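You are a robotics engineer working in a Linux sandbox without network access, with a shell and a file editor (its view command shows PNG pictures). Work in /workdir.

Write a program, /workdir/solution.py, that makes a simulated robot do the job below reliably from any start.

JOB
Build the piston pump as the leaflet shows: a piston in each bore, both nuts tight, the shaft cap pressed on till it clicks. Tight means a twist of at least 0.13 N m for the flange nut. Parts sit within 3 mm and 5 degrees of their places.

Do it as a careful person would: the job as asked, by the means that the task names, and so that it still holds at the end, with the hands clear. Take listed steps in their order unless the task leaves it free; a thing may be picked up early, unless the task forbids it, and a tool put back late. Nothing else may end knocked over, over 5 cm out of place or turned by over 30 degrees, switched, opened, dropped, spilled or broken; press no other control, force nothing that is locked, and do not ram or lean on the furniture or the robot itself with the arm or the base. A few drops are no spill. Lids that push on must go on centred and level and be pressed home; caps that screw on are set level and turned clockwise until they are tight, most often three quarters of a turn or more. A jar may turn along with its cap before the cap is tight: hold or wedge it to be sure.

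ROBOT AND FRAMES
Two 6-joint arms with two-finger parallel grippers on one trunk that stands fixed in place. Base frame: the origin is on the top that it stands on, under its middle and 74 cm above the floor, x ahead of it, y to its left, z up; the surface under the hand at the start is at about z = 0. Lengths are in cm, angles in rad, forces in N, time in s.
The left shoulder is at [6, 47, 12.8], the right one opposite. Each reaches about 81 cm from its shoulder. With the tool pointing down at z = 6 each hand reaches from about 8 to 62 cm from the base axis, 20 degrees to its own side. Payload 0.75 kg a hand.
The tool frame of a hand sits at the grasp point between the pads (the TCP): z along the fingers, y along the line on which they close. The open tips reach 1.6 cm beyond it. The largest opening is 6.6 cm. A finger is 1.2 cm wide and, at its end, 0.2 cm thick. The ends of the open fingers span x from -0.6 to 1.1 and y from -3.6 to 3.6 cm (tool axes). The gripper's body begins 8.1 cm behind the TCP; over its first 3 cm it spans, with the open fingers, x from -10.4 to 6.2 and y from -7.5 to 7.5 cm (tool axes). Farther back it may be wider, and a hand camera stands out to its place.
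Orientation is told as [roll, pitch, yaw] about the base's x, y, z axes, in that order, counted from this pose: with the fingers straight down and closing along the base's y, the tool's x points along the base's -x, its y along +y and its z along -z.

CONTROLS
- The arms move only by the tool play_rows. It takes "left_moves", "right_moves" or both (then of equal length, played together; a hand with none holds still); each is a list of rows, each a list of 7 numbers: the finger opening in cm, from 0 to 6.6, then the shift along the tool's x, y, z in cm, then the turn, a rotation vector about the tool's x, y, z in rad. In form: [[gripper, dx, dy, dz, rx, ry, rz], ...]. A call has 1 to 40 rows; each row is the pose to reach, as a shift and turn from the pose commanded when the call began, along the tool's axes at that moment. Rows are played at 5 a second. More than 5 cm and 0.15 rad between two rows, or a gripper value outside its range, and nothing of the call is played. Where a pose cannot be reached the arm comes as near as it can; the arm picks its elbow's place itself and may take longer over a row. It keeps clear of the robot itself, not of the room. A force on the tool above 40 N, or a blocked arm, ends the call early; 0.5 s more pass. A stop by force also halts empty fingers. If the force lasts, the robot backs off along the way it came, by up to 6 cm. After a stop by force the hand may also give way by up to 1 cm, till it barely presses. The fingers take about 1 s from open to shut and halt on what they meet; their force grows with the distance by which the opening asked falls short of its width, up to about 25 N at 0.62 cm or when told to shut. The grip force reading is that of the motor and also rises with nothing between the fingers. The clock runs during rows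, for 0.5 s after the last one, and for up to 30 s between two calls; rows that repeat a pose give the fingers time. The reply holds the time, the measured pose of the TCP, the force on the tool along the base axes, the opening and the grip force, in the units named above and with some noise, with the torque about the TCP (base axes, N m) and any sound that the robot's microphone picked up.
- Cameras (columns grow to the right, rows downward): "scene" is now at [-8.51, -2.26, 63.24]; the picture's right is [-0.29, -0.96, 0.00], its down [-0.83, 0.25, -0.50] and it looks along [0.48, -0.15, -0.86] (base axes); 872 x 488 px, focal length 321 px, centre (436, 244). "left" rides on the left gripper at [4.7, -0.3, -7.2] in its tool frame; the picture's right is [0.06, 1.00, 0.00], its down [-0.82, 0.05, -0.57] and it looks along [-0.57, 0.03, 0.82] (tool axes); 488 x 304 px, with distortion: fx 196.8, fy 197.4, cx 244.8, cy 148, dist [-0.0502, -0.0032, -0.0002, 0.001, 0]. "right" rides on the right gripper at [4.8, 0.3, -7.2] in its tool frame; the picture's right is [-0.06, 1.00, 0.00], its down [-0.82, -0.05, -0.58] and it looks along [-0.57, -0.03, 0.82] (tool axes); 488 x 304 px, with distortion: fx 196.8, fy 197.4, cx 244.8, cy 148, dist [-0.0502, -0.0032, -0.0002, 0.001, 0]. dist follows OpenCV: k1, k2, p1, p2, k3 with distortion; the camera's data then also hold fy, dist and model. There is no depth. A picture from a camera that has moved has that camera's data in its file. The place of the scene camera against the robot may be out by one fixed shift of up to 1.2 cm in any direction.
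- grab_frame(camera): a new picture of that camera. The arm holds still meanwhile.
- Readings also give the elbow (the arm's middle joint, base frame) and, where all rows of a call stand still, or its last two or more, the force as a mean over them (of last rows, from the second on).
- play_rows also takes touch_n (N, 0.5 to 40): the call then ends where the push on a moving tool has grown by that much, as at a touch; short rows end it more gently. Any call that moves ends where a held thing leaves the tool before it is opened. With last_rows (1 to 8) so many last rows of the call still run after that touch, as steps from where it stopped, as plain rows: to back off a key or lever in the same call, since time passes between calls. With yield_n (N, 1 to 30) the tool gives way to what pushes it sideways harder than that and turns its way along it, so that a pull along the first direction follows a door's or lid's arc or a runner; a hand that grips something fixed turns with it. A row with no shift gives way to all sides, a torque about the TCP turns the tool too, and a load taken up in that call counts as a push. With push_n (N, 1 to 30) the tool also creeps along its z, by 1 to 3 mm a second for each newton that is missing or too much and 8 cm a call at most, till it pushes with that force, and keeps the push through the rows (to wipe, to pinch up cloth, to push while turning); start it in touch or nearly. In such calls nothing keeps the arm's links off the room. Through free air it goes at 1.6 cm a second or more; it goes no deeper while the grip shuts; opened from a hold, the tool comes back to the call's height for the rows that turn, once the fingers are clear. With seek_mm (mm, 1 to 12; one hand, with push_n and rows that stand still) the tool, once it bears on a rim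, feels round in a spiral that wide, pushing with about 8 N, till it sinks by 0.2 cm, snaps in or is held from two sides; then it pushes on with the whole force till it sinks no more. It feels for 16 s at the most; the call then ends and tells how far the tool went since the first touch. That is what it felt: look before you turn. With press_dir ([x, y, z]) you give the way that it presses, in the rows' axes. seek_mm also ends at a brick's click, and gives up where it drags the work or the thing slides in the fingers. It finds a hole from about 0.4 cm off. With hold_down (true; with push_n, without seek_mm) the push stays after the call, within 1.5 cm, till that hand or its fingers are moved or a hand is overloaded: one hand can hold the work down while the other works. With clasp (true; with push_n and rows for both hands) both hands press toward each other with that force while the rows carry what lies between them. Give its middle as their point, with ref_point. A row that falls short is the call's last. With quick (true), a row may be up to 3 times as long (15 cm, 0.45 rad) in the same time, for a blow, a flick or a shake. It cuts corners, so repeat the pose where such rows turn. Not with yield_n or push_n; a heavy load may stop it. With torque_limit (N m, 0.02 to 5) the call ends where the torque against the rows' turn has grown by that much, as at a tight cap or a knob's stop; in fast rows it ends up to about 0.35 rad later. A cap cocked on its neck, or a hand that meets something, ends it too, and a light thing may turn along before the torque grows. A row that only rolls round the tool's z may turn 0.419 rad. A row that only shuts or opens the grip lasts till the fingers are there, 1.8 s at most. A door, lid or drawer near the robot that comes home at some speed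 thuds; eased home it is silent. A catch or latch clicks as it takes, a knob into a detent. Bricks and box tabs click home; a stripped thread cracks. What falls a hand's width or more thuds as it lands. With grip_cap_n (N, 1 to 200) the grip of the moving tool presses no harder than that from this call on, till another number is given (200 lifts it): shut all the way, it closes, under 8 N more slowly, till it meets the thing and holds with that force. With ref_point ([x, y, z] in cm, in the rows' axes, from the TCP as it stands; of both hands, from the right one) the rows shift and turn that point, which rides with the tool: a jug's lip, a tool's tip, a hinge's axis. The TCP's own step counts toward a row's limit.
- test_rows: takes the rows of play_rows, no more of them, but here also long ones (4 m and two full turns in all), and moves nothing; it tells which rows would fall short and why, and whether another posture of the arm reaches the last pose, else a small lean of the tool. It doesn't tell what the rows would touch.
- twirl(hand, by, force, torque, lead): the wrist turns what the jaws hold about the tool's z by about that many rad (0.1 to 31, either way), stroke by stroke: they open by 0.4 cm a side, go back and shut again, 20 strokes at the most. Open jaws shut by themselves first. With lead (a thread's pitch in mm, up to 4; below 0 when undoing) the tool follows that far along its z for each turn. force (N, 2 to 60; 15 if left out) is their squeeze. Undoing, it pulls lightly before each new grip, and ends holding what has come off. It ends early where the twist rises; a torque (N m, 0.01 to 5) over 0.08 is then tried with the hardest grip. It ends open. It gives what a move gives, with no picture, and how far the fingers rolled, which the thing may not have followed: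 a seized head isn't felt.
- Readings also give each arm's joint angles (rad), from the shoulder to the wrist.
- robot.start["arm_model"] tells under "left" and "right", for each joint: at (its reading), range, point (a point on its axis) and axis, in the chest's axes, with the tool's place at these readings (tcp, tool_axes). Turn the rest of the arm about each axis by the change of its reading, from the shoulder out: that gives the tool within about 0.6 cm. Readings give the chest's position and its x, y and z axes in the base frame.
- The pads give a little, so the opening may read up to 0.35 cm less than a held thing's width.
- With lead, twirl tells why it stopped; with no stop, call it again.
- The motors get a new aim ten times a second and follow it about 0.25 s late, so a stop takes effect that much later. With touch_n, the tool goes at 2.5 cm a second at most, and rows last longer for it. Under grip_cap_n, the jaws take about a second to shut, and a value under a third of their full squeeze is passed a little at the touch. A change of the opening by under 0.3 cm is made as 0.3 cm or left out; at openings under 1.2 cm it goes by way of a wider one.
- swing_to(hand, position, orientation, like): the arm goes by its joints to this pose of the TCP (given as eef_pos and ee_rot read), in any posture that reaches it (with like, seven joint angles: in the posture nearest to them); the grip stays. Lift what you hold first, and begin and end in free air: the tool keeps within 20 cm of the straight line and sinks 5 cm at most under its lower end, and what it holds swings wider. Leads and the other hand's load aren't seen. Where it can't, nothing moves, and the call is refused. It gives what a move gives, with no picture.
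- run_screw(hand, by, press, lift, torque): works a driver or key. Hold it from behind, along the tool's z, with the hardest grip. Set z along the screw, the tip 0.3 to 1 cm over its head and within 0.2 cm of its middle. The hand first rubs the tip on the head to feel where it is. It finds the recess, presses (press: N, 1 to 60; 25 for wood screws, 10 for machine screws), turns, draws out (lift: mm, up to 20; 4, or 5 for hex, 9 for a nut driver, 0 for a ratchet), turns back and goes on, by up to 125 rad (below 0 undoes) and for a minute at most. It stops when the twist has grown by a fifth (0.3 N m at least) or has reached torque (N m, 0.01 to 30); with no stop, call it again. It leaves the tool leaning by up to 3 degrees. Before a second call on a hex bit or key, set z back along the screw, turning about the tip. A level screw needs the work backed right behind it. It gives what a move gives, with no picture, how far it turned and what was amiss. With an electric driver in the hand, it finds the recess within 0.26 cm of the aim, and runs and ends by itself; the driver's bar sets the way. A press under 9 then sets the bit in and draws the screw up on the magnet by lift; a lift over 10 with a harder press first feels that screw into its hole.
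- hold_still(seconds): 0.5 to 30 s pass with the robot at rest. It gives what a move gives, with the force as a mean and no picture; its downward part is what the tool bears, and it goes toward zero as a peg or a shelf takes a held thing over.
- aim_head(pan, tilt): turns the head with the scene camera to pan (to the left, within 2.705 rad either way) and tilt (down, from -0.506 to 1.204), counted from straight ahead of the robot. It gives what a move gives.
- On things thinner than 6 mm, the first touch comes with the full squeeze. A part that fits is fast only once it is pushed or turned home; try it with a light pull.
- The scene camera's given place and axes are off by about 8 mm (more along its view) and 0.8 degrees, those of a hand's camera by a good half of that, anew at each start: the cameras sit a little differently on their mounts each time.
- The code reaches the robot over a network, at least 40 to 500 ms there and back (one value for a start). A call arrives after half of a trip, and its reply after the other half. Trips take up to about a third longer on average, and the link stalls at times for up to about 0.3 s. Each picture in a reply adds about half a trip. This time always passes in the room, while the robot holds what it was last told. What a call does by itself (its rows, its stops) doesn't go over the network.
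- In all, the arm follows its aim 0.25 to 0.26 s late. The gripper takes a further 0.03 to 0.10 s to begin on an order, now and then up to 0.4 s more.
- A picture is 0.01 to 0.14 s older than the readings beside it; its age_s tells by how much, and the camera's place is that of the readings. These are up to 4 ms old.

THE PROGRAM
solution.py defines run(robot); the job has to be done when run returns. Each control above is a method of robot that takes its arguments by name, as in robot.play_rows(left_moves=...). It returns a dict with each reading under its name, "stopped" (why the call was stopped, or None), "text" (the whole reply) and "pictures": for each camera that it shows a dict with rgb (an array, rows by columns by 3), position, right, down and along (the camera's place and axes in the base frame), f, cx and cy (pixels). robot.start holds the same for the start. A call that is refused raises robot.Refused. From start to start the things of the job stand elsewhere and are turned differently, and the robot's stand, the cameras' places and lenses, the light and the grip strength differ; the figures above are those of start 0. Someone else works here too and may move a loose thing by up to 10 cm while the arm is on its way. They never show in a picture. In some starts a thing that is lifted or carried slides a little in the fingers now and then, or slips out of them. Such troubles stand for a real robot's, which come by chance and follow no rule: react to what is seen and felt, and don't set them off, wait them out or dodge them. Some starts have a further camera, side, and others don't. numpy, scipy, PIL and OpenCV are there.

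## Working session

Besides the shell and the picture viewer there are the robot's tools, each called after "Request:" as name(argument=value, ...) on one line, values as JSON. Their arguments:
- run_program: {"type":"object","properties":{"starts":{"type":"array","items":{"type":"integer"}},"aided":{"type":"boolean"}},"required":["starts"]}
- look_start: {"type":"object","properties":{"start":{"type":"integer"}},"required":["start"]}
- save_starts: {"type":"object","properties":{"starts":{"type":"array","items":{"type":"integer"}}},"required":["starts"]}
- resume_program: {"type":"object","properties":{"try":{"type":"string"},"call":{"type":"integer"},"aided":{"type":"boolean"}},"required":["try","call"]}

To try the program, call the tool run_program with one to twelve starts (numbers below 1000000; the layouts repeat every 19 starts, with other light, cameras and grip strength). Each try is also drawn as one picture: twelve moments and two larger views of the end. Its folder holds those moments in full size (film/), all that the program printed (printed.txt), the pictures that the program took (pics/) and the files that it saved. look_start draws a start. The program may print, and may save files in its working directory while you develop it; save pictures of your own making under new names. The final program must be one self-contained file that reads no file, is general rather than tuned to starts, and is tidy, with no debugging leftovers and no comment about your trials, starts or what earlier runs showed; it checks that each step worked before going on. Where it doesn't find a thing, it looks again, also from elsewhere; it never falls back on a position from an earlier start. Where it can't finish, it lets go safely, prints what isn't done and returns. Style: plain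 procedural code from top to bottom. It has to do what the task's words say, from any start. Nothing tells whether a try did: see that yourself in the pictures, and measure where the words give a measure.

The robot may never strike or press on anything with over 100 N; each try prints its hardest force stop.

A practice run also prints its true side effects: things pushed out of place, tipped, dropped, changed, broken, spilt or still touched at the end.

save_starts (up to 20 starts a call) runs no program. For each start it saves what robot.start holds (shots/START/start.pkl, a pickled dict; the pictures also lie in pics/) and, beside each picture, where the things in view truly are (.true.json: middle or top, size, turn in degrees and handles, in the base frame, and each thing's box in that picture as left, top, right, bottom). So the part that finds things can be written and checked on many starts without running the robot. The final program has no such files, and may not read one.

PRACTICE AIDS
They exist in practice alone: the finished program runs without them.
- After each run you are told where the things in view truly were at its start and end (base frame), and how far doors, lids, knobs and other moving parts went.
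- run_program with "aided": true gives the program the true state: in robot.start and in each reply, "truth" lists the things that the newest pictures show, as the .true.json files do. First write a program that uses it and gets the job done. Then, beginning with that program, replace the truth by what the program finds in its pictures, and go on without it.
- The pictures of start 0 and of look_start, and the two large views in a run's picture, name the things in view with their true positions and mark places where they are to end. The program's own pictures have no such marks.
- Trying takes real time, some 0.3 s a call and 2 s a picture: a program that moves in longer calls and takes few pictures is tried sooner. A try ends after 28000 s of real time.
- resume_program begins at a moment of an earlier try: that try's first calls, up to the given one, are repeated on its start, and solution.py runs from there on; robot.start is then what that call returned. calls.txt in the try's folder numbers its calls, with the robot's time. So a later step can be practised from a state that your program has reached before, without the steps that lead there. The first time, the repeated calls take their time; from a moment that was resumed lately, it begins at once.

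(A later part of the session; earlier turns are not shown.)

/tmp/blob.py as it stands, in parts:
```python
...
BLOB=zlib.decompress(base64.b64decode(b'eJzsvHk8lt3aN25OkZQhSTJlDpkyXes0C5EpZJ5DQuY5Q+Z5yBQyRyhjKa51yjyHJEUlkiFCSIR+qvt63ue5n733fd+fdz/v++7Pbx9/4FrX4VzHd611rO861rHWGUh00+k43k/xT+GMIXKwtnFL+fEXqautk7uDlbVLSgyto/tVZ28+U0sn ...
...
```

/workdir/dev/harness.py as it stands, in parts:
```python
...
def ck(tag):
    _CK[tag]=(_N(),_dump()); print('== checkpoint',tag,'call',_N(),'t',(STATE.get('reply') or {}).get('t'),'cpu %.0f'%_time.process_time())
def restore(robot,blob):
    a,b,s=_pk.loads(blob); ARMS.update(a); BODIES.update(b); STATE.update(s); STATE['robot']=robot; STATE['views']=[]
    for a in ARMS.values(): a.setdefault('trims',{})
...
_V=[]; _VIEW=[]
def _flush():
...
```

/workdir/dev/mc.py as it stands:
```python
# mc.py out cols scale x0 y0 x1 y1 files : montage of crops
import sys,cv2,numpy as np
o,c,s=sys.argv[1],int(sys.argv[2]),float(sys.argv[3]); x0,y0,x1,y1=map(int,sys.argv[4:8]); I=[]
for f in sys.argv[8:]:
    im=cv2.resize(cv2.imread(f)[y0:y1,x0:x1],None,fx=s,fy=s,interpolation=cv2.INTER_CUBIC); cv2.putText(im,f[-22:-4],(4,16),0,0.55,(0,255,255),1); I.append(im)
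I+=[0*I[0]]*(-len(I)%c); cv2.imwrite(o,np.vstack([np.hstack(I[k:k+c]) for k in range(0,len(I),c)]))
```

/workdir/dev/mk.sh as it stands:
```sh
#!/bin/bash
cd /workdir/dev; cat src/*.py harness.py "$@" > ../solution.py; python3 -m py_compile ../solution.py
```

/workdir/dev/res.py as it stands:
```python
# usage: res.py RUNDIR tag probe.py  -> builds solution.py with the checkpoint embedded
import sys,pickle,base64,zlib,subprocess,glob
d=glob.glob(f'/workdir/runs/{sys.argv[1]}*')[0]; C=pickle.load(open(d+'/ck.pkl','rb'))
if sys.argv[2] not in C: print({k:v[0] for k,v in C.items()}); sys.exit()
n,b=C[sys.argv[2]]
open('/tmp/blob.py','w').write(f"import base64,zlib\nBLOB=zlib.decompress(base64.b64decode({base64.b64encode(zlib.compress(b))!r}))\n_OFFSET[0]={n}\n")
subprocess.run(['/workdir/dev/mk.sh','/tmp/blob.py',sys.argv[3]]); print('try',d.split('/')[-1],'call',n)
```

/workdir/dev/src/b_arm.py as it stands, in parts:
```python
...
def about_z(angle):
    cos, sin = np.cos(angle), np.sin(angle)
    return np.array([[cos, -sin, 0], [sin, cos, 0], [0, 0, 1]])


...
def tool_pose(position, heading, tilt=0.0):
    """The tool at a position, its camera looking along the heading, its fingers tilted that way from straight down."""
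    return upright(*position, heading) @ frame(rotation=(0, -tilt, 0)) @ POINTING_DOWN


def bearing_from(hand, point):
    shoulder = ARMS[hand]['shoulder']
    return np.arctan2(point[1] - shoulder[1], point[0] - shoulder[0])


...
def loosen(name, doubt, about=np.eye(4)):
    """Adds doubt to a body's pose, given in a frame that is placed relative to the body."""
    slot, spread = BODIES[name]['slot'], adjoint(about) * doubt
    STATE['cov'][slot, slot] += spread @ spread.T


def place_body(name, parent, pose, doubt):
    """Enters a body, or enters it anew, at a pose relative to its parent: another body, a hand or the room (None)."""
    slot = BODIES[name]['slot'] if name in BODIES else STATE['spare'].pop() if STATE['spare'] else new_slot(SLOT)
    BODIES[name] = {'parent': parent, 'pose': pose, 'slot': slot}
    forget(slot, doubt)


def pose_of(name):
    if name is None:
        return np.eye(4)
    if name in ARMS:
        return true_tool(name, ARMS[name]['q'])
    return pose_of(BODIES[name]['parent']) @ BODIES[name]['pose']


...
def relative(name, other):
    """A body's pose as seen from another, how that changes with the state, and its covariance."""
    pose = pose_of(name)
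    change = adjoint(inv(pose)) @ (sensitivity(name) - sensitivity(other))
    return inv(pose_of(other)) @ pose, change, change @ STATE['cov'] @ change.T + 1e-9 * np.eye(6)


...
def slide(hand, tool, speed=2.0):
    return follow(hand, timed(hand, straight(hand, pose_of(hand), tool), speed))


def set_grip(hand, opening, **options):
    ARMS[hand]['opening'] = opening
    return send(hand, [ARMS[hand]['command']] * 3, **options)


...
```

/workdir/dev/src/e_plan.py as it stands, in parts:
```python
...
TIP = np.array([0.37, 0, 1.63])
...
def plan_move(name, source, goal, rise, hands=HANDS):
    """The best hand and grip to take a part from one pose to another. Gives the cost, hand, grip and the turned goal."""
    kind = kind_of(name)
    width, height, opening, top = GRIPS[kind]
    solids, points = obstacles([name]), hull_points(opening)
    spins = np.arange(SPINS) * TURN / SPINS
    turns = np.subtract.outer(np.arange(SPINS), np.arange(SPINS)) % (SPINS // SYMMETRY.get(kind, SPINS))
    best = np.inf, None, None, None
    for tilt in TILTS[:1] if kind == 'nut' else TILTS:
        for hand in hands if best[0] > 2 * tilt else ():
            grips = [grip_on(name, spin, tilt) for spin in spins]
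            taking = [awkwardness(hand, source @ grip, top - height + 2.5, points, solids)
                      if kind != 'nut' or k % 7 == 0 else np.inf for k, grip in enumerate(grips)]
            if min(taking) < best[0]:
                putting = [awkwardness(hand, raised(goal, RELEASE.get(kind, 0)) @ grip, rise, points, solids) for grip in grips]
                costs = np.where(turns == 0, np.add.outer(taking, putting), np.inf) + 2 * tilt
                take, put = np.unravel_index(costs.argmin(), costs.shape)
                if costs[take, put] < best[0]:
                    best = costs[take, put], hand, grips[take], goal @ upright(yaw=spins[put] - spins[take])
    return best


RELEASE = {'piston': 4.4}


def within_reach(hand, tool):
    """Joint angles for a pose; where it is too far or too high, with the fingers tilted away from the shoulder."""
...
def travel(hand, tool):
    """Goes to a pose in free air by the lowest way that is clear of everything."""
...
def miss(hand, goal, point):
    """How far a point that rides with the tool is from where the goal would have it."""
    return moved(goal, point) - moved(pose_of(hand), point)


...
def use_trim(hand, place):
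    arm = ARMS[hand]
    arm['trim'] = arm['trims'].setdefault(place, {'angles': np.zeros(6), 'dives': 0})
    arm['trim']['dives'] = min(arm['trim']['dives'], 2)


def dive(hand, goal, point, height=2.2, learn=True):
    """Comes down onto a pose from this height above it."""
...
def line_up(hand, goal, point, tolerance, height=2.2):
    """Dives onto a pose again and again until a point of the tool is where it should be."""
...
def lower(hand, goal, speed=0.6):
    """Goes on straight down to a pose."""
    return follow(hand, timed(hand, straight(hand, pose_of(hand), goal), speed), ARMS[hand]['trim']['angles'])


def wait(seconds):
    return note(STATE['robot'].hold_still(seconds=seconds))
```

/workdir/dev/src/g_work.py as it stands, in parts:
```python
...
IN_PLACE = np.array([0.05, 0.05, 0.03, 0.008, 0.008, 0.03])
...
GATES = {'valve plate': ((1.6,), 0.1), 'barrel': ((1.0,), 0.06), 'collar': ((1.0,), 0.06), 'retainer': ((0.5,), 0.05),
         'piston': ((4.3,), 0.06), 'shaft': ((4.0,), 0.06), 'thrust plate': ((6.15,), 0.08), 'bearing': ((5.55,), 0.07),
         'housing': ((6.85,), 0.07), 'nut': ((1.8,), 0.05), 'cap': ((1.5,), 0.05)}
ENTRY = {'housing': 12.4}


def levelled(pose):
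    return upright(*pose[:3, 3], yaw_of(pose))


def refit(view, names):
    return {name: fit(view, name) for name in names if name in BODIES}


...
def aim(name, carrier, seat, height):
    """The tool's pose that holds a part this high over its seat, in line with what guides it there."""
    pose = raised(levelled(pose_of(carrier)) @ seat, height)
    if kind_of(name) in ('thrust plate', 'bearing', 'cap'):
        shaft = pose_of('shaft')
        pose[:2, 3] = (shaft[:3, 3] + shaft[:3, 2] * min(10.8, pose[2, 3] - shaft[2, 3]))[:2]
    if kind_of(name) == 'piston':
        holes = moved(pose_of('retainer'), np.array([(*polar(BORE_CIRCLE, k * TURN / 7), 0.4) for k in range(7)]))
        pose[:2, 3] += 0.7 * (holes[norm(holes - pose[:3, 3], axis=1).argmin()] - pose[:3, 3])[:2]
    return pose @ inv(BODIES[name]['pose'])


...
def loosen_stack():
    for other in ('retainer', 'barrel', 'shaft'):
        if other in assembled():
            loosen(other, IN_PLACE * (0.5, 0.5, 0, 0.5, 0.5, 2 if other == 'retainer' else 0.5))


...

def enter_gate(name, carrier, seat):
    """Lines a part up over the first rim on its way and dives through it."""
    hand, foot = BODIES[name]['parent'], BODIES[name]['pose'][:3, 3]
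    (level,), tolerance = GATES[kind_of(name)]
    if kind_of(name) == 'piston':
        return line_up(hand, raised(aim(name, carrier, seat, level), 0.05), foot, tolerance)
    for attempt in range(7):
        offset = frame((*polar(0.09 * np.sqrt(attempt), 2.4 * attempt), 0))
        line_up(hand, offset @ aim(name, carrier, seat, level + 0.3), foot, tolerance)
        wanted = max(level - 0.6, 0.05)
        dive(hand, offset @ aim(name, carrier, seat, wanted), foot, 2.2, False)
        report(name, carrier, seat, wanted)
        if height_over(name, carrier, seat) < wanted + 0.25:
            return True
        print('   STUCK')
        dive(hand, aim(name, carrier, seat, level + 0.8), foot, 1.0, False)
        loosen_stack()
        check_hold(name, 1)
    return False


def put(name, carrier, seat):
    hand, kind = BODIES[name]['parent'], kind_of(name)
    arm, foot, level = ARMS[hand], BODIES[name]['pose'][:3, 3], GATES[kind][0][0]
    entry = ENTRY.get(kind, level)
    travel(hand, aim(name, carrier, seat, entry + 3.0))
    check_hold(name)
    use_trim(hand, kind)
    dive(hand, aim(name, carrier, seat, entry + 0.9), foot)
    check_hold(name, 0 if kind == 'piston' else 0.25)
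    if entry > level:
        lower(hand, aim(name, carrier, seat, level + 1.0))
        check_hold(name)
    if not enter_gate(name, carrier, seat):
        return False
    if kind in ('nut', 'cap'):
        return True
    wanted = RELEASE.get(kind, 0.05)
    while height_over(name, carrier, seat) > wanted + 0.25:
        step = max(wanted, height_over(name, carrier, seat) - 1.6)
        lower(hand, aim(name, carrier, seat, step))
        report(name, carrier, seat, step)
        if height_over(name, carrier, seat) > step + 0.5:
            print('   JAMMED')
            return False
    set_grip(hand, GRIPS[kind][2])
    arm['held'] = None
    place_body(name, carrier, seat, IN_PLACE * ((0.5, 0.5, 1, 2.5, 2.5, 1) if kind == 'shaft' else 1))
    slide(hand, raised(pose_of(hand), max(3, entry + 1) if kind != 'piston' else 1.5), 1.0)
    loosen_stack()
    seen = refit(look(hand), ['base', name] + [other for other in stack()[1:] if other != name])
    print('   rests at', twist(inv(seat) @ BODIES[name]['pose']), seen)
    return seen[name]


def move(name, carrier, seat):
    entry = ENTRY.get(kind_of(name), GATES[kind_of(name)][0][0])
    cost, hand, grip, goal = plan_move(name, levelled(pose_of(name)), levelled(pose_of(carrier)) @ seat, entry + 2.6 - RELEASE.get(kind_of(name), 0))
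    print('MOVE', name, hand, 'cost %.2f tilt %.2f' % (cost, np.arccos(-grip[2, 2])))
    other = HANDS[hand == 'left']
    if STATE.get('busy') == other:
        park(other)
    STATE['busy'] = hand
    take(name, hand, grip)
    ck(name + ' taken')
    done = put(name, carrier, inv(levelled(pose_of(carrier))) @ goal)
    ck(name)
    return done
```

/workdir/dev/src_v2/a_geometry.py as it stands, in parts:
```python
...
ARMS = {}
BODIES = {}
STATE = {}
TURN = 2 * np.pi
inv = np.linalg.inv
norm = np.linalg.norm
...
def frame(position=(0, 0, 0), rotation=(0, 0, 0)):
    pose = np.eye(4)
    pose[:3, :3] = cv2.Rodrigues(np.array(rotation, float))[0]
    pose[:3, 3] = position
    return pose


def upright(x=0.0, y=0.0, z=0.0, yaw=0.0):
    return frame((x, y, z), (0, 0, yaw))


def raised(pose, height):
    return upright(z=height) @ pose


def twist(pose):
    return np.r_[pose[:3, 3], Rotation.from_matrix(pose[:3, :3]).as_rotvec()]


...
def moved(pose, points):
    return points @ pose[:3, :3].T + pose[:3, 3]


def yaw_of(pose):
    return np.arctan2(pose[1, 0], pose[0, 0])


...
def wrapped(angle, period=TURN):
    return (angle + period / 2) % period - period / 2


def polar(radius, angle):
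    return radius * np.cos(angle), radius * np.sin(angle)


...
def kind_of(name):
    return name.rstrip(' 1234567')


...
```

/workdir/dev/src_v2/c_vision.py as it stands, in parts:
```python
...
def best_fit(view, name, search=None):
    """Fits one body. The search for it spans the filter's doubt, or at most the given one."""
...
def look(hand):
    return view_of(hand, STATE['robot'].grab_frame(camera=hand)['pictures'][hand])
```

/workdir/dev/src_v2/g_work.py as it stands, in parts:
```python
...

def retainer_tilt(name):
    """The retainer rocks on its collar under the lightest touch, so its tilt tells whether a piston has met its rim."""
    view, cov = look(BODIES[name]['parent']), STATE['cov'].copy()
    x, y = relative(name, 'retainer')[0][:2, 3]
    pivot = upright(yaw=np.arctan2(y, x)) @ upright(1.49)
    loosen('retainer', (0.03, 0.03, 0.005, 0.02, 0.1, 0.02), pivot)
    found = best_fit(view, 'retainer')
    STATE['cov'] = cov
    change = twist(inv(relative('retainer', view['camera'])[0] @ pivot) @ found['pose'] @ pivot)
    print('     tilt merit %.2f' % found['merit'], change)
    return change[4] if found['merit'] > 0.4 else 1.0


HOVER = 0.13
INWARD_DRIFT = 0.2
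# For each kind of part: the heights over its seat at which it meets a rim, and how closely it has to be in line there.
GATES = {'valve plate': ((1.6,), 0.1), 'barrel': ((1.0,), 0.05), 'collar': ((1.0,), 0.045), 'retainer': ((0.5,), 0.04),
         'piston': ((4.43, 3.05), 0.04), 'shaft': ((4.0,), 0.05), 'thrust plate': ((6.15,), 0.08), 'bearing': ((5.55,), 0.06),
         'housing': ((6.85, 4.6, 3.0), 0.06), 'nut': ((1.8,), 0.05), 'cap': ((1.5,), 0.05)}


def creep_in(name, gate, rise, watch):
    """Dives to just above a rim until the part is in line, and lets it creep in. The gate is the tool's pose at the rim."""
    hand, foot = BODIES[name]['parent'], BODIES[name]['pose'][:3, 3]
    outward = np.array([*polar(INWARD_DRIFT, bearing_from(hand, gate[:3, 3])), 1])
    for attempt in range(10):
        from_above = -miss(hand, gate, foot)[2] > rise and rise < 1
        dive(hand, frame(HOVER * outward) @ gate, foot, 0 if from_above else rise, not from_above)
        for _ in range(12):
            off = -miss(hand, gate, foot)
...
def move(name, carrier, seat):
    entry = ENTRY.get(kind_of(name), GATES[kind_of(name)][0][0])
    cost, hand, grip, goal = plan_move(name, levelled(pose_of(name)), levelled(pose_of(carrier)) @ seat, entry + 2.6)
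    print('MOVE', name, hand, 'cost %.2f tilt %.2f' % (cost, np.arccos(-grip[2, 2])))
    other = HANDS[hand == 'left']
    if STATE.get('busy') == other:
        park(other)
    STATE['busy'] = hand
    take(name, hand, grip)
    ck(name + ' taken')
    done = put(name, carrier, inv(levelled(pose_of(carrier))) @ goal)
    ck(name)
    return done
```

View /tmp/a.png

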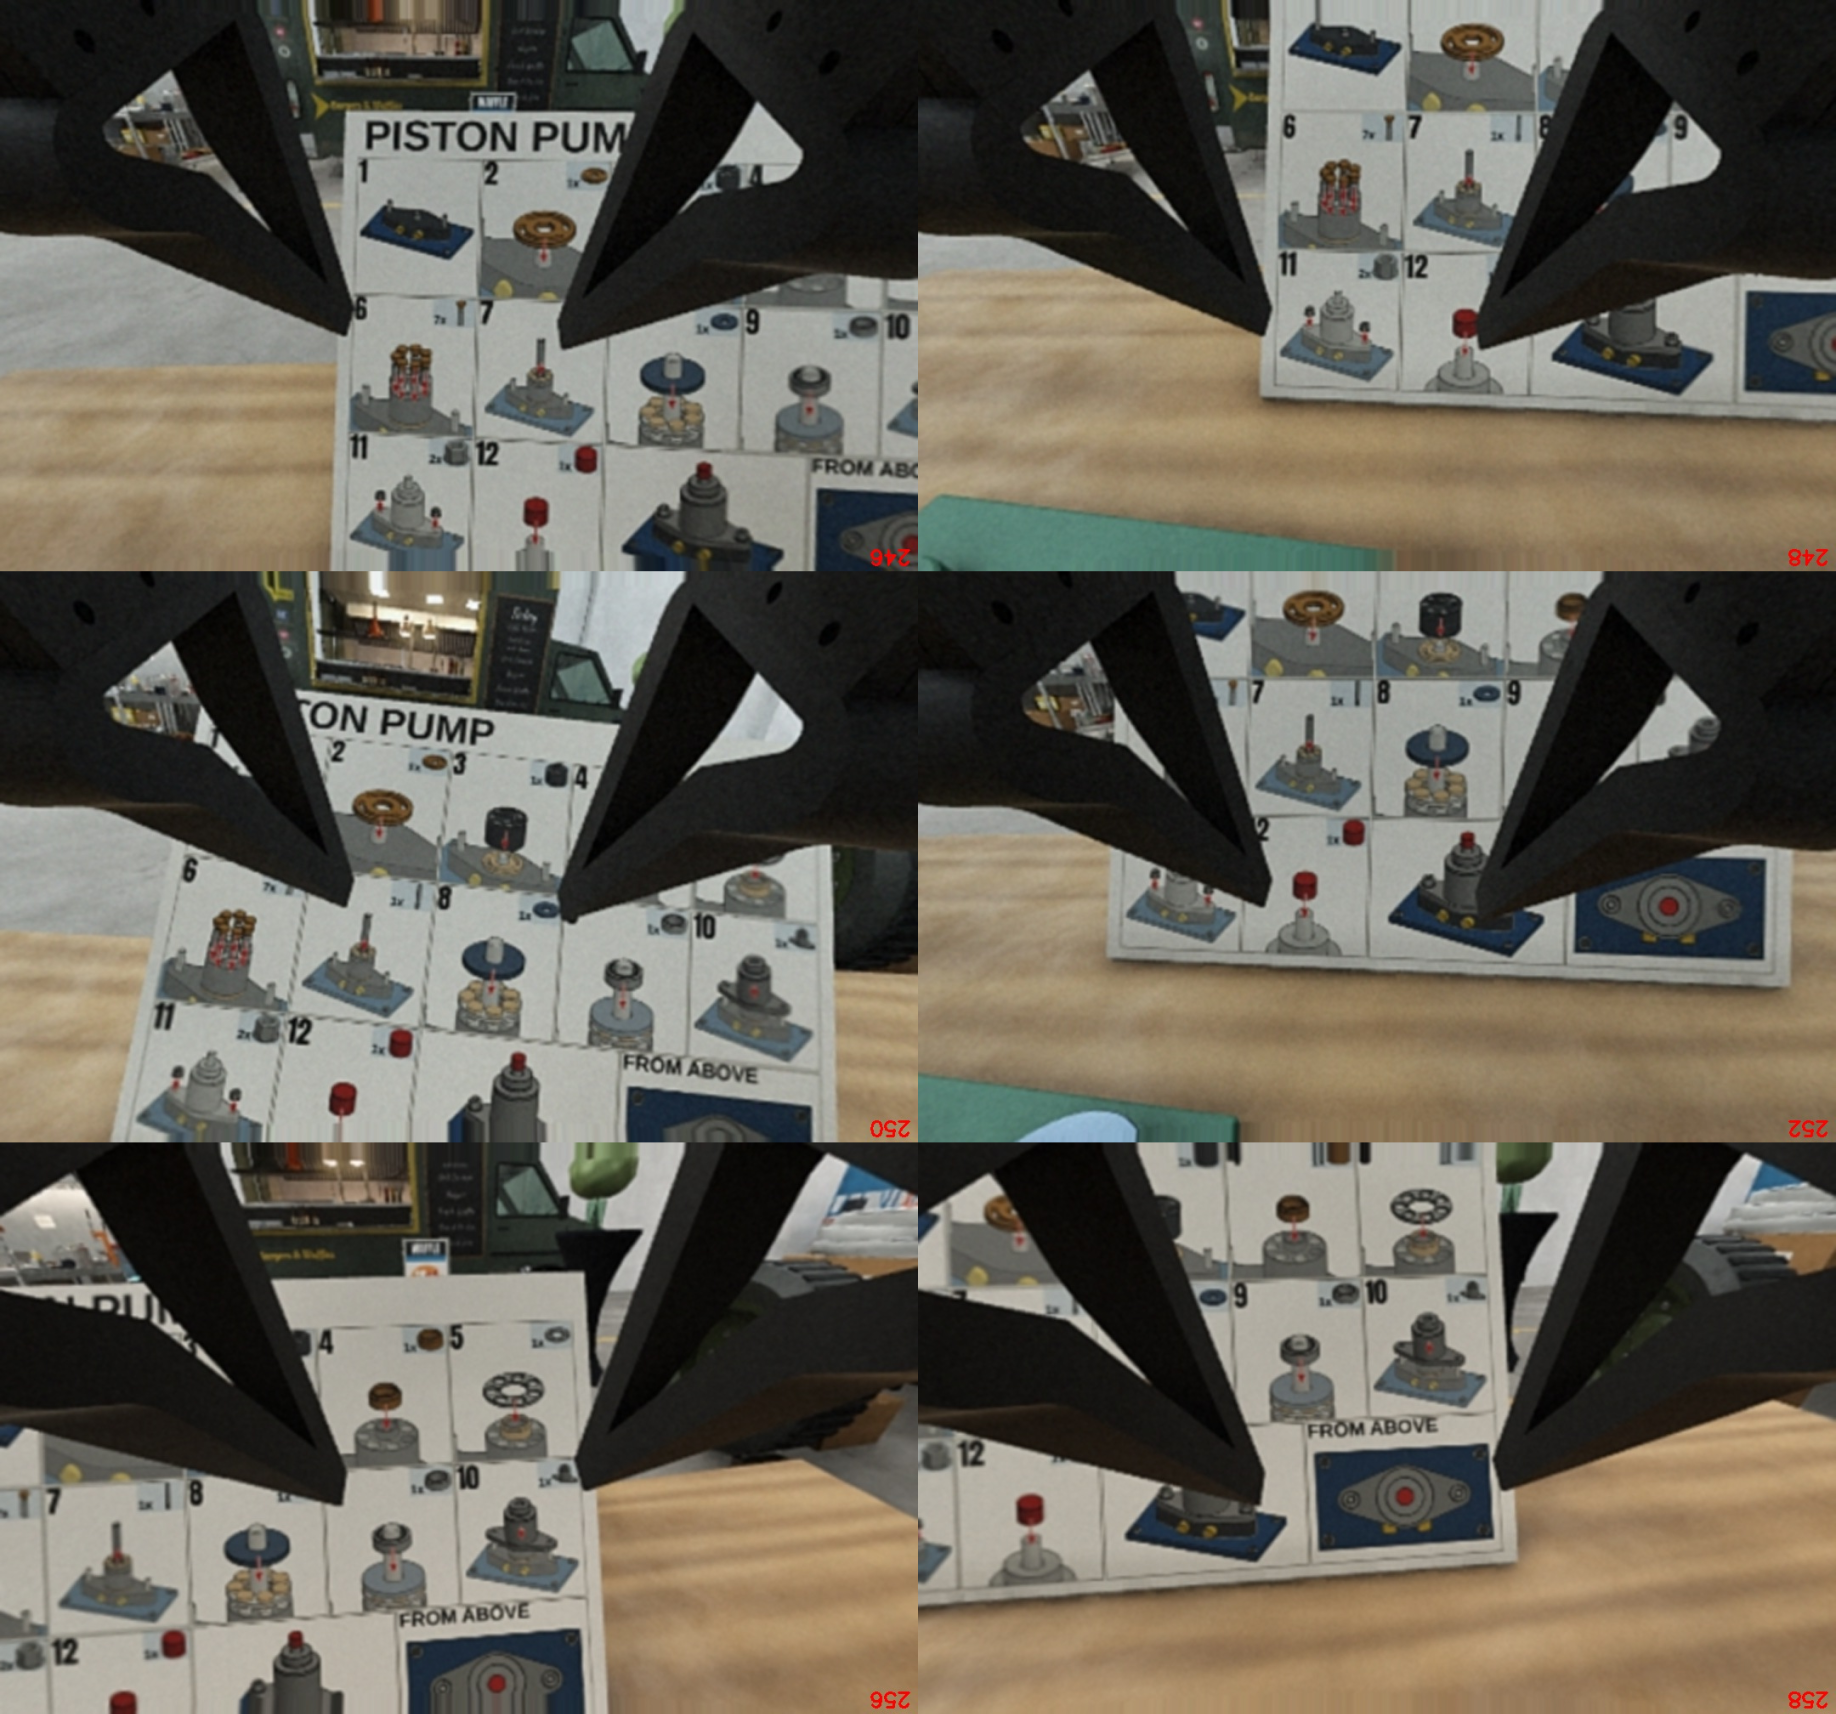

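```bash
cd /workdir/dev; cat > p19.py <<'E'
def main(robot):
    restore(robot,BLOB); _V.append(1)
    h='left'; names=['piston 1','piston 2']
    for n in names:
        place_body(n,'barrel',levelled(upright(*BODIES[n]['pose'][:2,3],5.08)),(0.08,0.08,0.1,0.06,0.06,0.001))
    slide(h,raised(pose_of(h),2.5),1.0); set_grip(h,3.8)
    def goal(z):
        a,b=(moved(pose_of(n),np.array([0,0,4.7])) for n in names); d=b-a
        head=np.arctan2(d[1],d[0])+TURN/4; head=bearing_from(h,a)+wrapped(head-bearing_from(h,a),np.pi)
        return raised(tool_pose((a+b)/2,head)@frame(-TIP),z)
    def see():
        refit(look(h),['base','retainer']+names)
        for n in names+['retainer']: print('   ',n,twist(relative(n,'barrel')[0]))
    travel(h,goal(3)); see(); use_trim(h,'piston'); dive(h,goal(1),TIP); see()
    g=goal(0); line_up(h,raised(g,0.25),TIP,0.08)
    for z in (-0.1,-0.3,-0.5,-0.8,-1.1,-1.4):
        r=lower(h,raised(g,z),0.2); print('PRESS',z,(-miss(h,g,TIP)*10).round(1),r['left_force']); look(h)
    slide(h,raised(pose_of(h),3),1.0); look(h)
    _flush()
E
python3 res.py 034 'piston 2' p19.py
```

```text
try 034_start0 call 200
```

Request:
resume_program(try="034_start0", call=200)

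```text
start 0: the program ran to its end; ended at 326 s after 21 calls; force stops 0; side effects: none; picture: runs/036_start0/film.png
truly, at the start (base frame, cm): valve plate middle [43.1, 32.2, 2.7], turned -99.0 degrees; cylinder barrel middle [9.4, -13.6, 2.5], turned -91.0 degrees; guide collar middle [19.4, -20.8, 1.9], turned -91.0 degrees; retainer plate middle [41.8, 23.8, 2.6], turned -99.0 degrees; piston middle [5.6, 26.7, 3.6], turned -106.0 degrees; piston middle [4.5, 22.9, 3.6], turned -106.0 degrees; piston middle [3.4, 19.0, 3.6], turned -106.0 degrees; piston middle [2.3, 15.2, 3.6], turned -106.0 degrees; piston middle [8.9, 23.7, 3.6], turned -106.0 degrees; piston middle [7.8, 19.9, 3.6], turned -106.0 degrees; piston middle [6.7, 16.0, 3.6], turned -106.0 degrees; drive shaft middle [19.2, -31.8, 6.6], turned -91.0 degrees; thrust plate middle [40.5, 15.4, 2.7], turned -99.0 degrees; shaft bearing middle [19.1, -26.3, 1.8], turned -91.0 degrees; pump housing middle [31.3, -31.8, 4.9], turned -99.0 degrees; flange nut middle [14.6, -20.7, 1.9], turned -91.0 degrees
truly, at the end (base frame, cm): valve plate middle [23.5, 0.0, 4.3], turned -88.0 degrees; cylinder barrel middle [23.5, 0.0, 7.1], turned -89.0 degrees; guide collar middle [23.4, 0.0, 9.3], turned -88.0 degrees; retainer plate middle [23.4, 0.0, 9.8], turned -140.0 degrees; piston middle [25.0, 0.5, 11.0], turned -80.0 degrees; piston middle [21.3, 0.4, 11.1], turned -84.0 degrees; piston middle [3.4, 19.0, 3.6], turned -106.0 degrees; piston middle [2.3, 15.2, 3.6], turned -106.0 degrees; piston middle [8.9, 23.7, 3.6], turned -106.0 degrees; piston middle [7.8, 19.9, 3.6], turned -106.0 degrees; piston middle [6.7, 16.0, 3.6], turned -106.0 degrees; drive shaft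 middle [19.2, -31.8, 6.6], turned -91.0 degrees; thrust plate middle [40.5, 15.4, 2.7], turned -99.0 degrees; shaft bearing middle [19.1, -26.3, 1.8], turned -91.0 degrees; pump housing middle [31.3, -31.8, 4.9], turned -99.0 degrees; flange nut middle [14.6, -20.7, 1.9], turned -91.0 degrees
  grip 202 3.8 -> width 3.82 force 0.1 dq [ 0  2 -3  0  2  0] [-1.9, 8.0, -2.0]
  travel 203 miss [-0.12  -0.027 -0.127] lead [  0  -3 -19   6   1   5] [-3.8, 9.2, -3.3]
  look 204
    fit base         0.80/0.46 [-0.025  0.018 -0.016  0.001  0.002 -0.002]
    fit retainer     0.79/0.78 [-0.    -0.041 -0.005  0.002 -0.    -0.002]
    fit piston 1     0.43/1.00 [-0.056  0.107  0.003 -0.054 -0.175 -0.011]
    fit piston 2     0.70/1.00 [ 0.017 -0.008 -0.119 -0.011 -0.015  0.   ]
    piston 1 [ 1.992  0.053  5.082 -0.052 -0.174  0.   ]
    piston 2 [-2.014  0.864  4.968 -0.011 -0.014  0.   ]
    retainer [-0.116 -0.012  4.927 -0.005 -0.039 -2.676]
    dive 205 [0.1 1.4 0. ] rot [-1.  1.  2.] n 3 trim [-1.  4. -1. -0.  5. -1.]
  look 206
    fit base         0.77/0.47 [ 0.012  0.005 -0.004  0.     0.     0.001]
    fit retainer     0.86/0.70 [ 0.004 -0.004  0.006  0.    -0.    -0.001]
    fit piston 1     0.67/0.88 [ 0.03  -0.009 -0.034  0.006 -0.004  0.008]
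    fit piston 2     0.57/0.80 [-0.019 -0.011 -0.01   0.001  0.003 -0.003]
    piston 1 [ 2.026  0.033  5.04  -0.048 -0.178  0.001]
    piston 2 [-2.02   0.86   4.951 -0.01  -0.01  -0.   ]
    retainer [-0.114 -0.012  4.923 -0.006 -0.039 -2.682]
    dive 207 [0.  0.3 0.7] rot [ 3.  1. -1.] n 4 trim [-1.  5. -2. -0.  6. -1.]
PRESS -0.1 [-0.2 -0.9  2.4] [0.2, -1.1, 9.1]
  look 209
PRESS -0.3 [-0.3 -1.5  1.4] [-0.8, -2.9, 11.2]
  look 211
PRESS -0.5 [-0.8 -1.4 -0.8] [-2.1, 0.0, 8.9]
  look 213
PRESS -0.8 [-0.7 -1.9 -3.2] [-0.8, -2.5, 11.6]
  look 215
PRESS -1.1 [-1.  -1.4 -6.2] [0.1, -2.6, 12.3]
  look 217
PRESS -1.4 [-0.8 -1.6 -7.8] [1.4, -4.5, 12.9]
  look 219
  look 221
```

```bash
cd /workdir/runs/036_start0; python3 ../../dev/mc.py /tmp/a.png 5 1.1 370 120 710 450 o*.jpg
```

```text
(no output)
```

View /tmp/a.png

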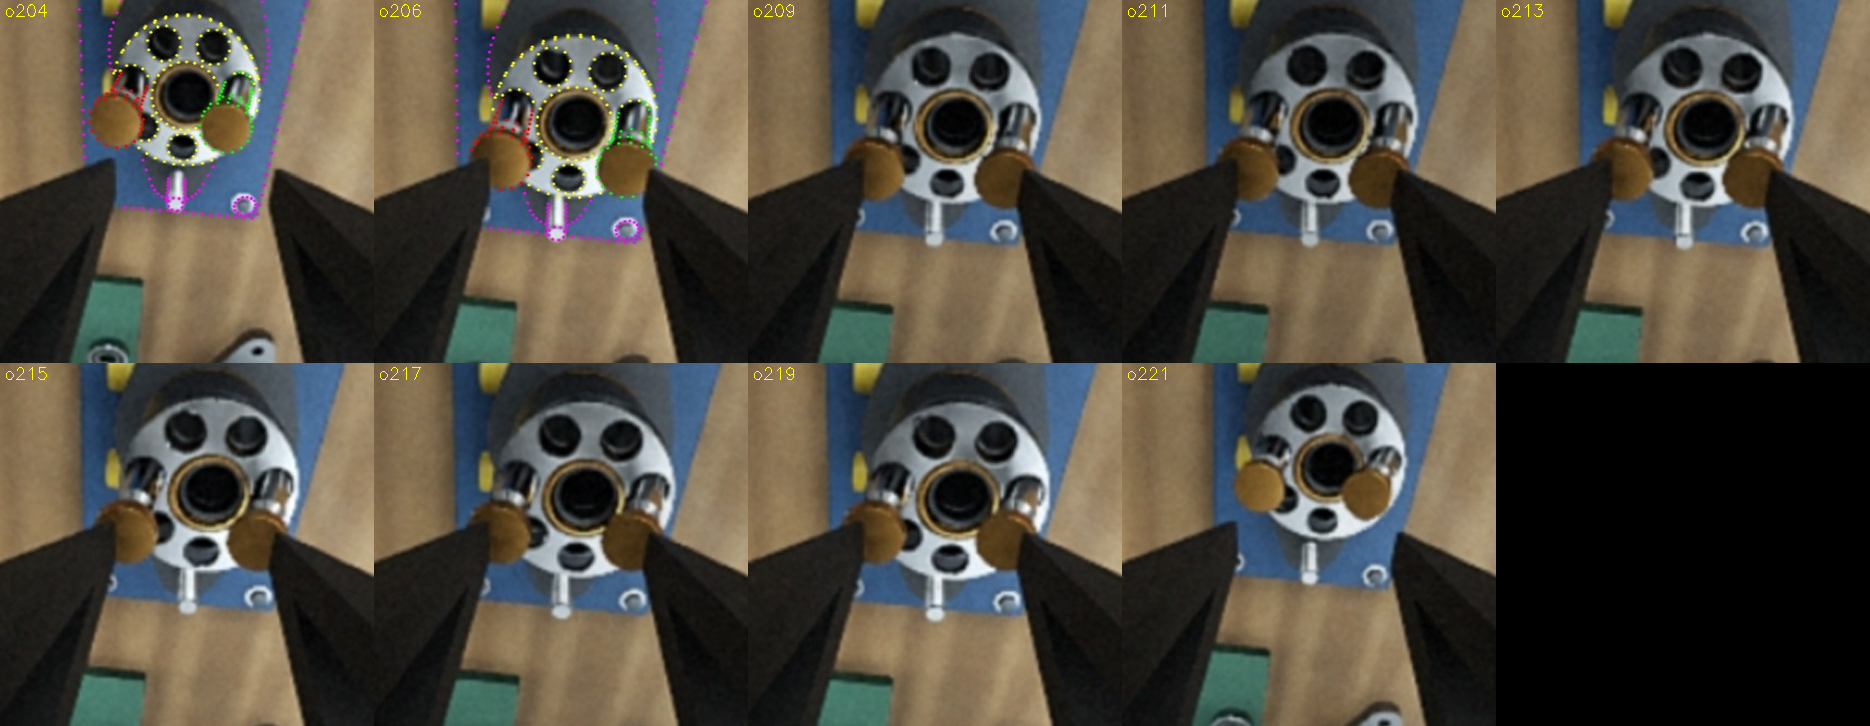

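```bash
cd /workdir/dev; cat > p20.py <<'E'
def main(robot):
    restore(robot,BLOB); _V.append(1)
    h='left'; n='piston 1'
    place_body(n,'barrel',levelled(upright(*BODIES[n]['pose'][:2,3],5.08)),(0.08,0.08,0.1,0.08,0.08,0.001))
    slide(h,raised(pose_of(h),2.5),1.0); set_grip(h,0)
    def goal(z):
        a=moved(pose_of(n),np.array([0,0,4.7]))
        return raised(tool_pose(a,bearing_from(h,a))@frame(-TIP),z)
    def see():
        refit(look(h),['base','retainer',n])
        for m in (n,'retainer'): print('   ',m,twist(relative(m,'barrel')[0]))
    travel(h,goal(3)); see(); use_trim(h,'piston'); dive(h,goal(1),TIP); see()
    g=goal(0); line_up(h,raised(g,0.5),TIP,0.08)
    for z in (0.2,0,-0.2,-0.4,-0.6,-0.8,-1.0):
        r=lower(h,raised(g,z),0.2); print('PRESS',z,(-miss(h,g,TIP)*10).round(1),r['left_force'])
        v=look(h); loosen('retainer',(0.03,0.03,0.03,0.05,0.05,0.02)); loosen(n,(0.03,0.03,0.2,0.01,0.01,0.001)); refit(v,['retainer',n])
        for m in (n,'retainer'): print('   ',m,twist(relative(m,'barrel')[0]@upright(yaw=-yaw_of(relative(m,'barrel')[0]))))
    slide(h,raised(pose_of(h),3),1.0); look(h)
    _flush()
E
python3 res.py 034 'piston 1' p20.py
```

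```text
try 034_start0 call 184
```

Request:
resume_program(try="034_start0", call=184)

```text
start 0: the program ran to its end; ended at 303 s after 25 calls; force stops 0; side effects: none; picture: runs/037_start0/film.png
truly, at the start (base frame, cm): valve plate middle [43.1, 32.2, 2.7], turned -99.0 degrees; cylinder barrel middle [9.4, -13.6, 2.5], turned -91.0 degrees; guide collar middle [19.4, -20.8, 1.9], turned -91.0 degrees; retainer plate middle [41.8, 23.8, 2.6], turned -99.0 degrees; piston middle [5.6, 26.7, 3.6], turned -106.0 degrees; piston middle [4.5, 22.9, 3.6], turned -106.0 degrees; piston middle [3.4, 19.0, 3.6], turned -106.0 degrees; piston middle [2.3, 15.2, 3.6], turned -106.0 degrees; piston middle [8.9, 23.7, 3.6], turned -106.0 degrees; piston middle [7.8, 19.9, 3.6], turned -106.0 degrees; piston middle [6.7, 16.0, 3.6], turned -106.0 degrees; drive shaft middle [19.2, -31.8, 6.6], turned -91.0 degrees; thrust plate middle [40.5, 15.4, 2.7], turned -99.0 degrees; shaft bearing middle [19.1, -26.3, 1.8], turned -91.0 degrees; pump housing middle [31.3, -31.8, 4.9], turned -99.0 degrees; flange nut middle [14.6, -20.7, 1.9], turned -91.0 degrees
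truly, at the end (base frame, cm): valve plate middle [23.5, 0.0, 4.3], turned -88.0 degrees; cylinder barrel middle [23.5, 0.0, 7.1], turned -89.0 degrees; guide collar middle [23.6, 0.1, 9.3], turned -89.0 degrees; retainer plate middle [24.2, 0.2, 9.9], turned -138.0 degrees; piston middle [26.0, 0.7, 11.0], turned -86.0 degrees; piston middle [4.5, 22.9, 3.6], turned -106.0 degrees; piston middle [3.4, 19.0, 3.6], turned -106.0 degrees; piston middle [2.3, 15.2, 3.6], turned -106.0 degrees; piston middle [8.9, 23.7, 3.6], turned -106.0 degrees; piston middle [7.8, 19.9, 3.6], turned -106.0 degrees; piston middle [6.7, 16.0, 3.6], turned -106.0 degrees; drive shaft middle [19.2, -31.8, 6.6], turned -91.0 degrees; thrust plate middle [40.5, 15.4, 2.7], turned -99.0 degrees; shaft bearing middle [19.1, -26.3, 1.8], turned -91.0 degrees; pump housing middle [31.3, -31.8, 4.9], turned -99.0 degrees; flange nut middle [14.6, -20.7, 1.9], turned -91.0 degrees
]
    dive 191 [-0.8 -0.2 -0.8] rot [ 0.  1. -3.] n 4 trim [-0.  5. -4.  0.  6. -2.]
    dive 192 [ 1.1 -0.4  0.4] rot [ 2.  1. -3.] n 5 trim [-0.  4. -2.  0.  6. -1.]
    dive 193 [-0.4  0.2  0.8] rot [-4.  2. -3.] n 6 trim [-0.  4. -1. -1.  4. -0.]
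PRESS 0.2 [ 0.1 -0.   3.8] [4.2, -9.7, 4.8]
  look 195
    fit retainer     0.86/0.87 [ 0.016 -0.006  0.101 -0.011 -0.071  0.009]
    fit piston 1     0.38/0.69 [-0.018  0.031  0.067 -0.011 -0.071 -0.002]
    piston 1 [ 2.045 -0.073  4.854 -0.024 -0.073 -0.001]
    retainer [-0.002  0.011  5.016 -0.04   0.074  0.   ]
PRESS 0 [ 0.1 -0.2  0.3] [1.8, -2.8, 5.0]
  look 197
    fit retainer     0.60/0.81 [-0.043  0.073  0.202 -0.114 -0.222  0.009]
    fit piston 1     0.46/0.74 [-0.156  0.043 -0.232 -0.004 -0.005  0.   ]
    piston 1 [ 1.927 -0.046  4.609 -0.028 -0.08  -0.001]
    retainer [ 0.089 -0.033  5.167 -0.038  0.323 -0.018]
PRESS -0.2 [ 1.1  1.1 -0.5] [-0.5, -0.1, 5.3]
  look 199
    fit retainer     0.77/0.73 [ 0.009 -0.018  0.12  -0.026 -0.057  0.007]
    fit piston 1     0.46/0.70 [-0.002  0.039 -0.154 -0.009  0.025  0.001]
    piston 1 [ 1.926 -0.019  4.452 -0.038 -0.056 -0.001]
    retainer [ 0.098 -0.025  5.268 -0.042  0.385 -0.026]
PRESS -0.4 [-1.6 -0.1 -5.5] [1.2, -0.7, 2.4]
  look 201
    fit retainer     0.23/0.72 [-0.144 -0.058  0.104 -0.192 -0.133 -0.107]
    fit piston 1     0.33/0.65 [-0.041 -0.004 -0.123  0.012 -0.009  0.   ]
    piston 1 [ 1.926 -0.019  4.452 -0.038 -0.056 -0.001]
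    retainer [ 0.098 -0.025  5.268 -0.042  0.385 -0.026]
PRESS -0.6 [ 0.5  1.  -6.8] [2.7, -7.4, 0.6]
  look 203
    fit retainer     0.28/0.72 [-0.193 -0.122  0.072 -0.217 -0.089 -0.11 ]
    fit piston 1     0.32/0.61 [ 0.077 -0.019 -0.518  0.002  0.008 -0.001]
    piston 1 [ 1.926 -0.019  4.452 -0.038 -0.056 -0.001]
    retainer [ 0.098 -0.025  5.268 -0.042  0.385 -0.026]
PRESS -0.8 [-0.4  0.4 -7.3] [3.1, -7.4, 2.1]
  look 205
    fit retainer     0.42/0.72 [-0.367  0.053  0.128 -0.132 -0.129 -0.058]
    fit piston 1     0.36/0.67 [-0.144  0.052  0.557 -0.006 -0.021 -0.001]
    piston 1 [ 1.768  0.049  5.003 -0.044 -0.077 -0.002]
    retainer [ 0.439  0.073  5.257  0.013  0.559 -0.066]
PRESS -1.0 [-0.4 -0.4 -7.8] [3.0, -10.7, 4.0]
  look 207
    fit retainer     0.65/0.71 [-0.211  0.15  -0.058  0.078  0.058  0.046]
    fit piston 1     0.35/0.78 [ 0.049  0.139  0.168 -0.002  0.005 -0.001]
    piston 1 [ 1.782  0.066  5.03  -0.043 -0.077 -0.002]
    retainer [ 0.599  0.039  5.129 -0.03   0.473 -0.044]
  look 209
```

```bash
cd /workdir/runs/037_start0; python3 ../../dev/mc.py /tmp/a.png 5 1.1 370 120 710 450 o*.jpg
```

```text
(no output)
```

View /tmp/a.png

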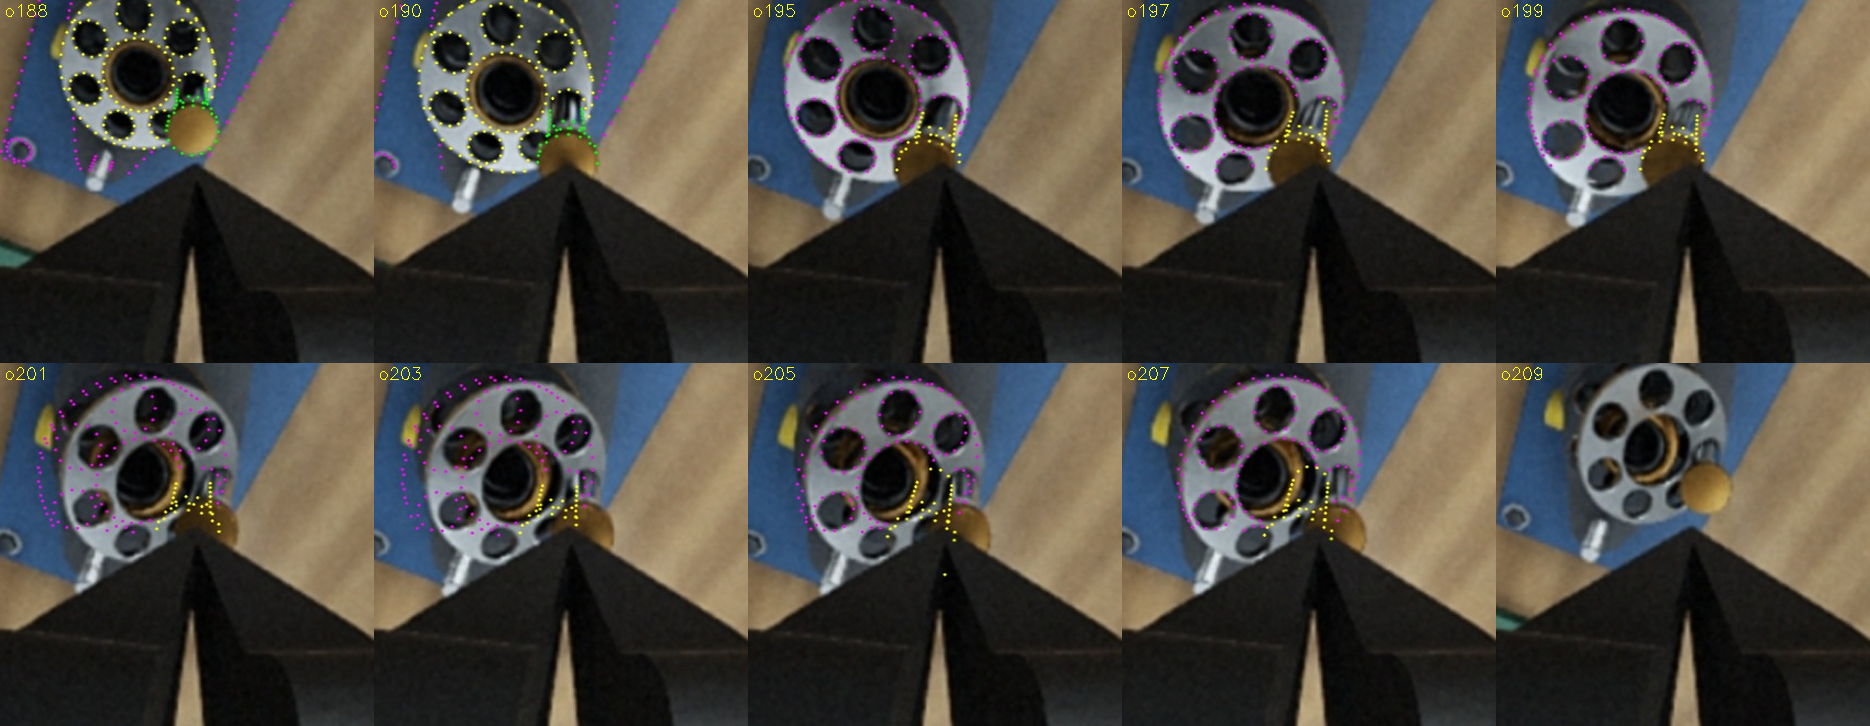

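```bash
cd /workdir/dev; python3 - <<'E'
s=open('src/e_plan.py').read()
s=s.replace("RELEASE = {'piston': 4.4}\n\n\n","").replace("raised(goal, RELEASE.get(kind, 0)) @ grip","goal @ grip")
open('src/e_plan.py','w').write(s)
s=open('src/g_work.py').read()
a=s.index("def enter_gate"); b=s.index("def put(")
s=s.replace("'piston': ((4.3,), 0.06)","'piston': ((0.3,), 0.055)")
s=s.replace('''    if kind_of(name) == 'piston':
        return line_up(hand, raised(aim(name, carrier, seat, level), 0.05), foot, tolerance)
''','''    if kind_of(name) == 'piston':
        return seat_piston(name, seat)
''')
s=s.replace("def enter_gate",'''def retainer_tilt(name):
    """The retainer rocks on its collar under the lightest touch, so its tilt tells when a piston bears on it."""
    view, cov = look(BODIES[name]['parent']), STATE['cov'].copy()
    x, y = relative(name, 'retainer')[0][:2, 3]
    pivot = upright(yaw=np.arctan2(y, x)) @ upright(1.49)
    loosen('retainer', (0.04, 0.04, 0.005, 0.02, 0.1, 0.03), pivot)
    found = best_fit(view, 'retainer')
    STATE['cov'] = cov
    change = twist(inv(relative('retainer', view['camera'])[0] @ pivot) @ found['pose'] @ pivot)
    print('     tilt merit %.2f' % found['merit'], change)
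    return change[4] if found['merit'] > 0.4 else 1.0


def seat_piston(name, seat):
    """Sets a piston's foot into the mouth of its hole. The arm's own creep does the last millimetres."""
    hand, foot = BODIES[name]['parent'], BODIES[name]['pose'][:3, 3]
    goal = aim(name, 'barrel', seat, 0)
    outward = np.array([*polar(0.2, bearing_from(hand, goal[:3, 3])), 1])
    line_up(hand, frame(0.3 * outward) @ goal, foot, GATES['piston'][1])
    for _ in range(10):
        height = -miss(hand, goal, foot)[2]
        print('     creep', (about_z(bearing_from(hand, goal[:3, 3])).T @ -miss(hand, goal, foot) * 10).round(1))
        if height < -0.06 or height < 0.14 and retainer_tilt(name) > 0.03:
            break
        wait(np.clip((height - 0.1) * 20, 1, 4))
    return True


def enter_gate''')
s=s.replace("wanted = RELEASE.get(kind, 0.05)","wanted = 0.05").replace("entry + 2.6 - RELEASE.get(kind_of(name), 0))","entry + 2.6)")
s=s.replace("place_body(name, carrier, seat, IN_PLACE * ((0.5, 0.5, 1, 2.5, 2.5, 1) if kind == 'shaft' else 1))","place_body(name, carrier, seat, IN_PLACE * PLAY.get(kind, 1))")
s=s.replace("ENTRY = {'housing': 12.4}","ENTRY = {'housing': 12.4}\nPLAY = {'shaft': (0.5, 0.5, 1, 2.5, 2.5, 1), 'piston': (1.5, 1.5, 2, 8, 8, 0.1)}")
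s=s.replace("max(3, entry + 1) if kind != 'piston' else 1.5","max(3, entry + 1)")
s+='''

def head_of(name):
    return moved(pose_of(name), np.array([0, 0, 4.7]))


def press_pistons(hand, names, seats):
    """Presses pistons home with the fingertips: two opposite ones at a time, so that the retainer cannot tip."""
    def over(heads):
        across = heads[-1] - heads[0]
        bearing = bearing_from(hand, heads[0])
        heading = bearing + wrapped(np.arctan2(across[1], across[0]) + TURN / 4 - bearing, np.pi) * (len(heads) > 1)
        return tool_pose(np.mean(heads, 0) + (0, 0, 0.15), heading) @ frame(-TIP)
    ARMS[hand]['opening'] = max(0.3, norm(head_of(names[0]) - head_of(names[-1])) - 0.25)
    travel(hand, raised(over([head_of(name) for name in names]), 3))
    use_trim(hand, 'piston')
    dive(hand, raised(over([head_of(name) for name in names]), 1.2), TIP)
    refit(look(hand), ['base', 'retainer', *names])
    start = over([head_of(name) for name in names])
    line_up(hand, raised(start, 0.3), TIP, 0.1)
    home = over([moved(levelled(pose_of('barrel')) @ seat, np.array([0, 0, 4.7])) for seat in seats])
    push = np.zeros(3)
    for height in (3.5, 3.0, 2.5, 2.0, 1.3, 0.6, 0, 0):
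        goal = raised(home, height)
        reply = lower(hand, frame(push) @ goal, 0.3)
        off = miss(hand, goal, TIP)
        push = np.clip(push + 0.6 * off, (-0.3, -0.3, -0.6), (0.3, 0.3, 0))
        print('   PRESS', height, (-off * 10).round(1), reply[hand + '_force'])
        look(hand)
    slide(hand, raised(pose_of(hand), 2.5), 1.0)
    for name, seat in zip(names, seats):
        place_body(name, 'barrel', seat, IN_PLACE * (1, 1, 3, 1, 1, 0.1))
    loosen_stack()
    seen = refit(look(hand), ['base', 'retainer', *names])
    for name in names + ['retainer']:
        print('   ', name, twist(relative(name, 'barrel')[0]))
    return all(seen.values())
'''
open('src/g_work.py','w').write(s)
E
cat > p3.py <<'E'
def bore(b,z): return upright(*polar(2.1,b*TURN/7),z)
def main(robot):
    restore(robot,BLOB); _V.append(1)
    k=0
    for group in ((0,3),(5,1),(6,2),(4,))[:1]:
        names=[]
        for b in group:
            k+=1; names.append(f'piston {k}')
            if not move(names[-1],'barrel',bore(b,5.1)): return _flush()
        press_pistons(STATE['busy'],names,[bore(b,1.15) for b in group]); ck('pressed %d'%k)
    _flush()
E
python3 res.py 008 retainer p3.py
```

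```text
try 008_start0 call 166
```

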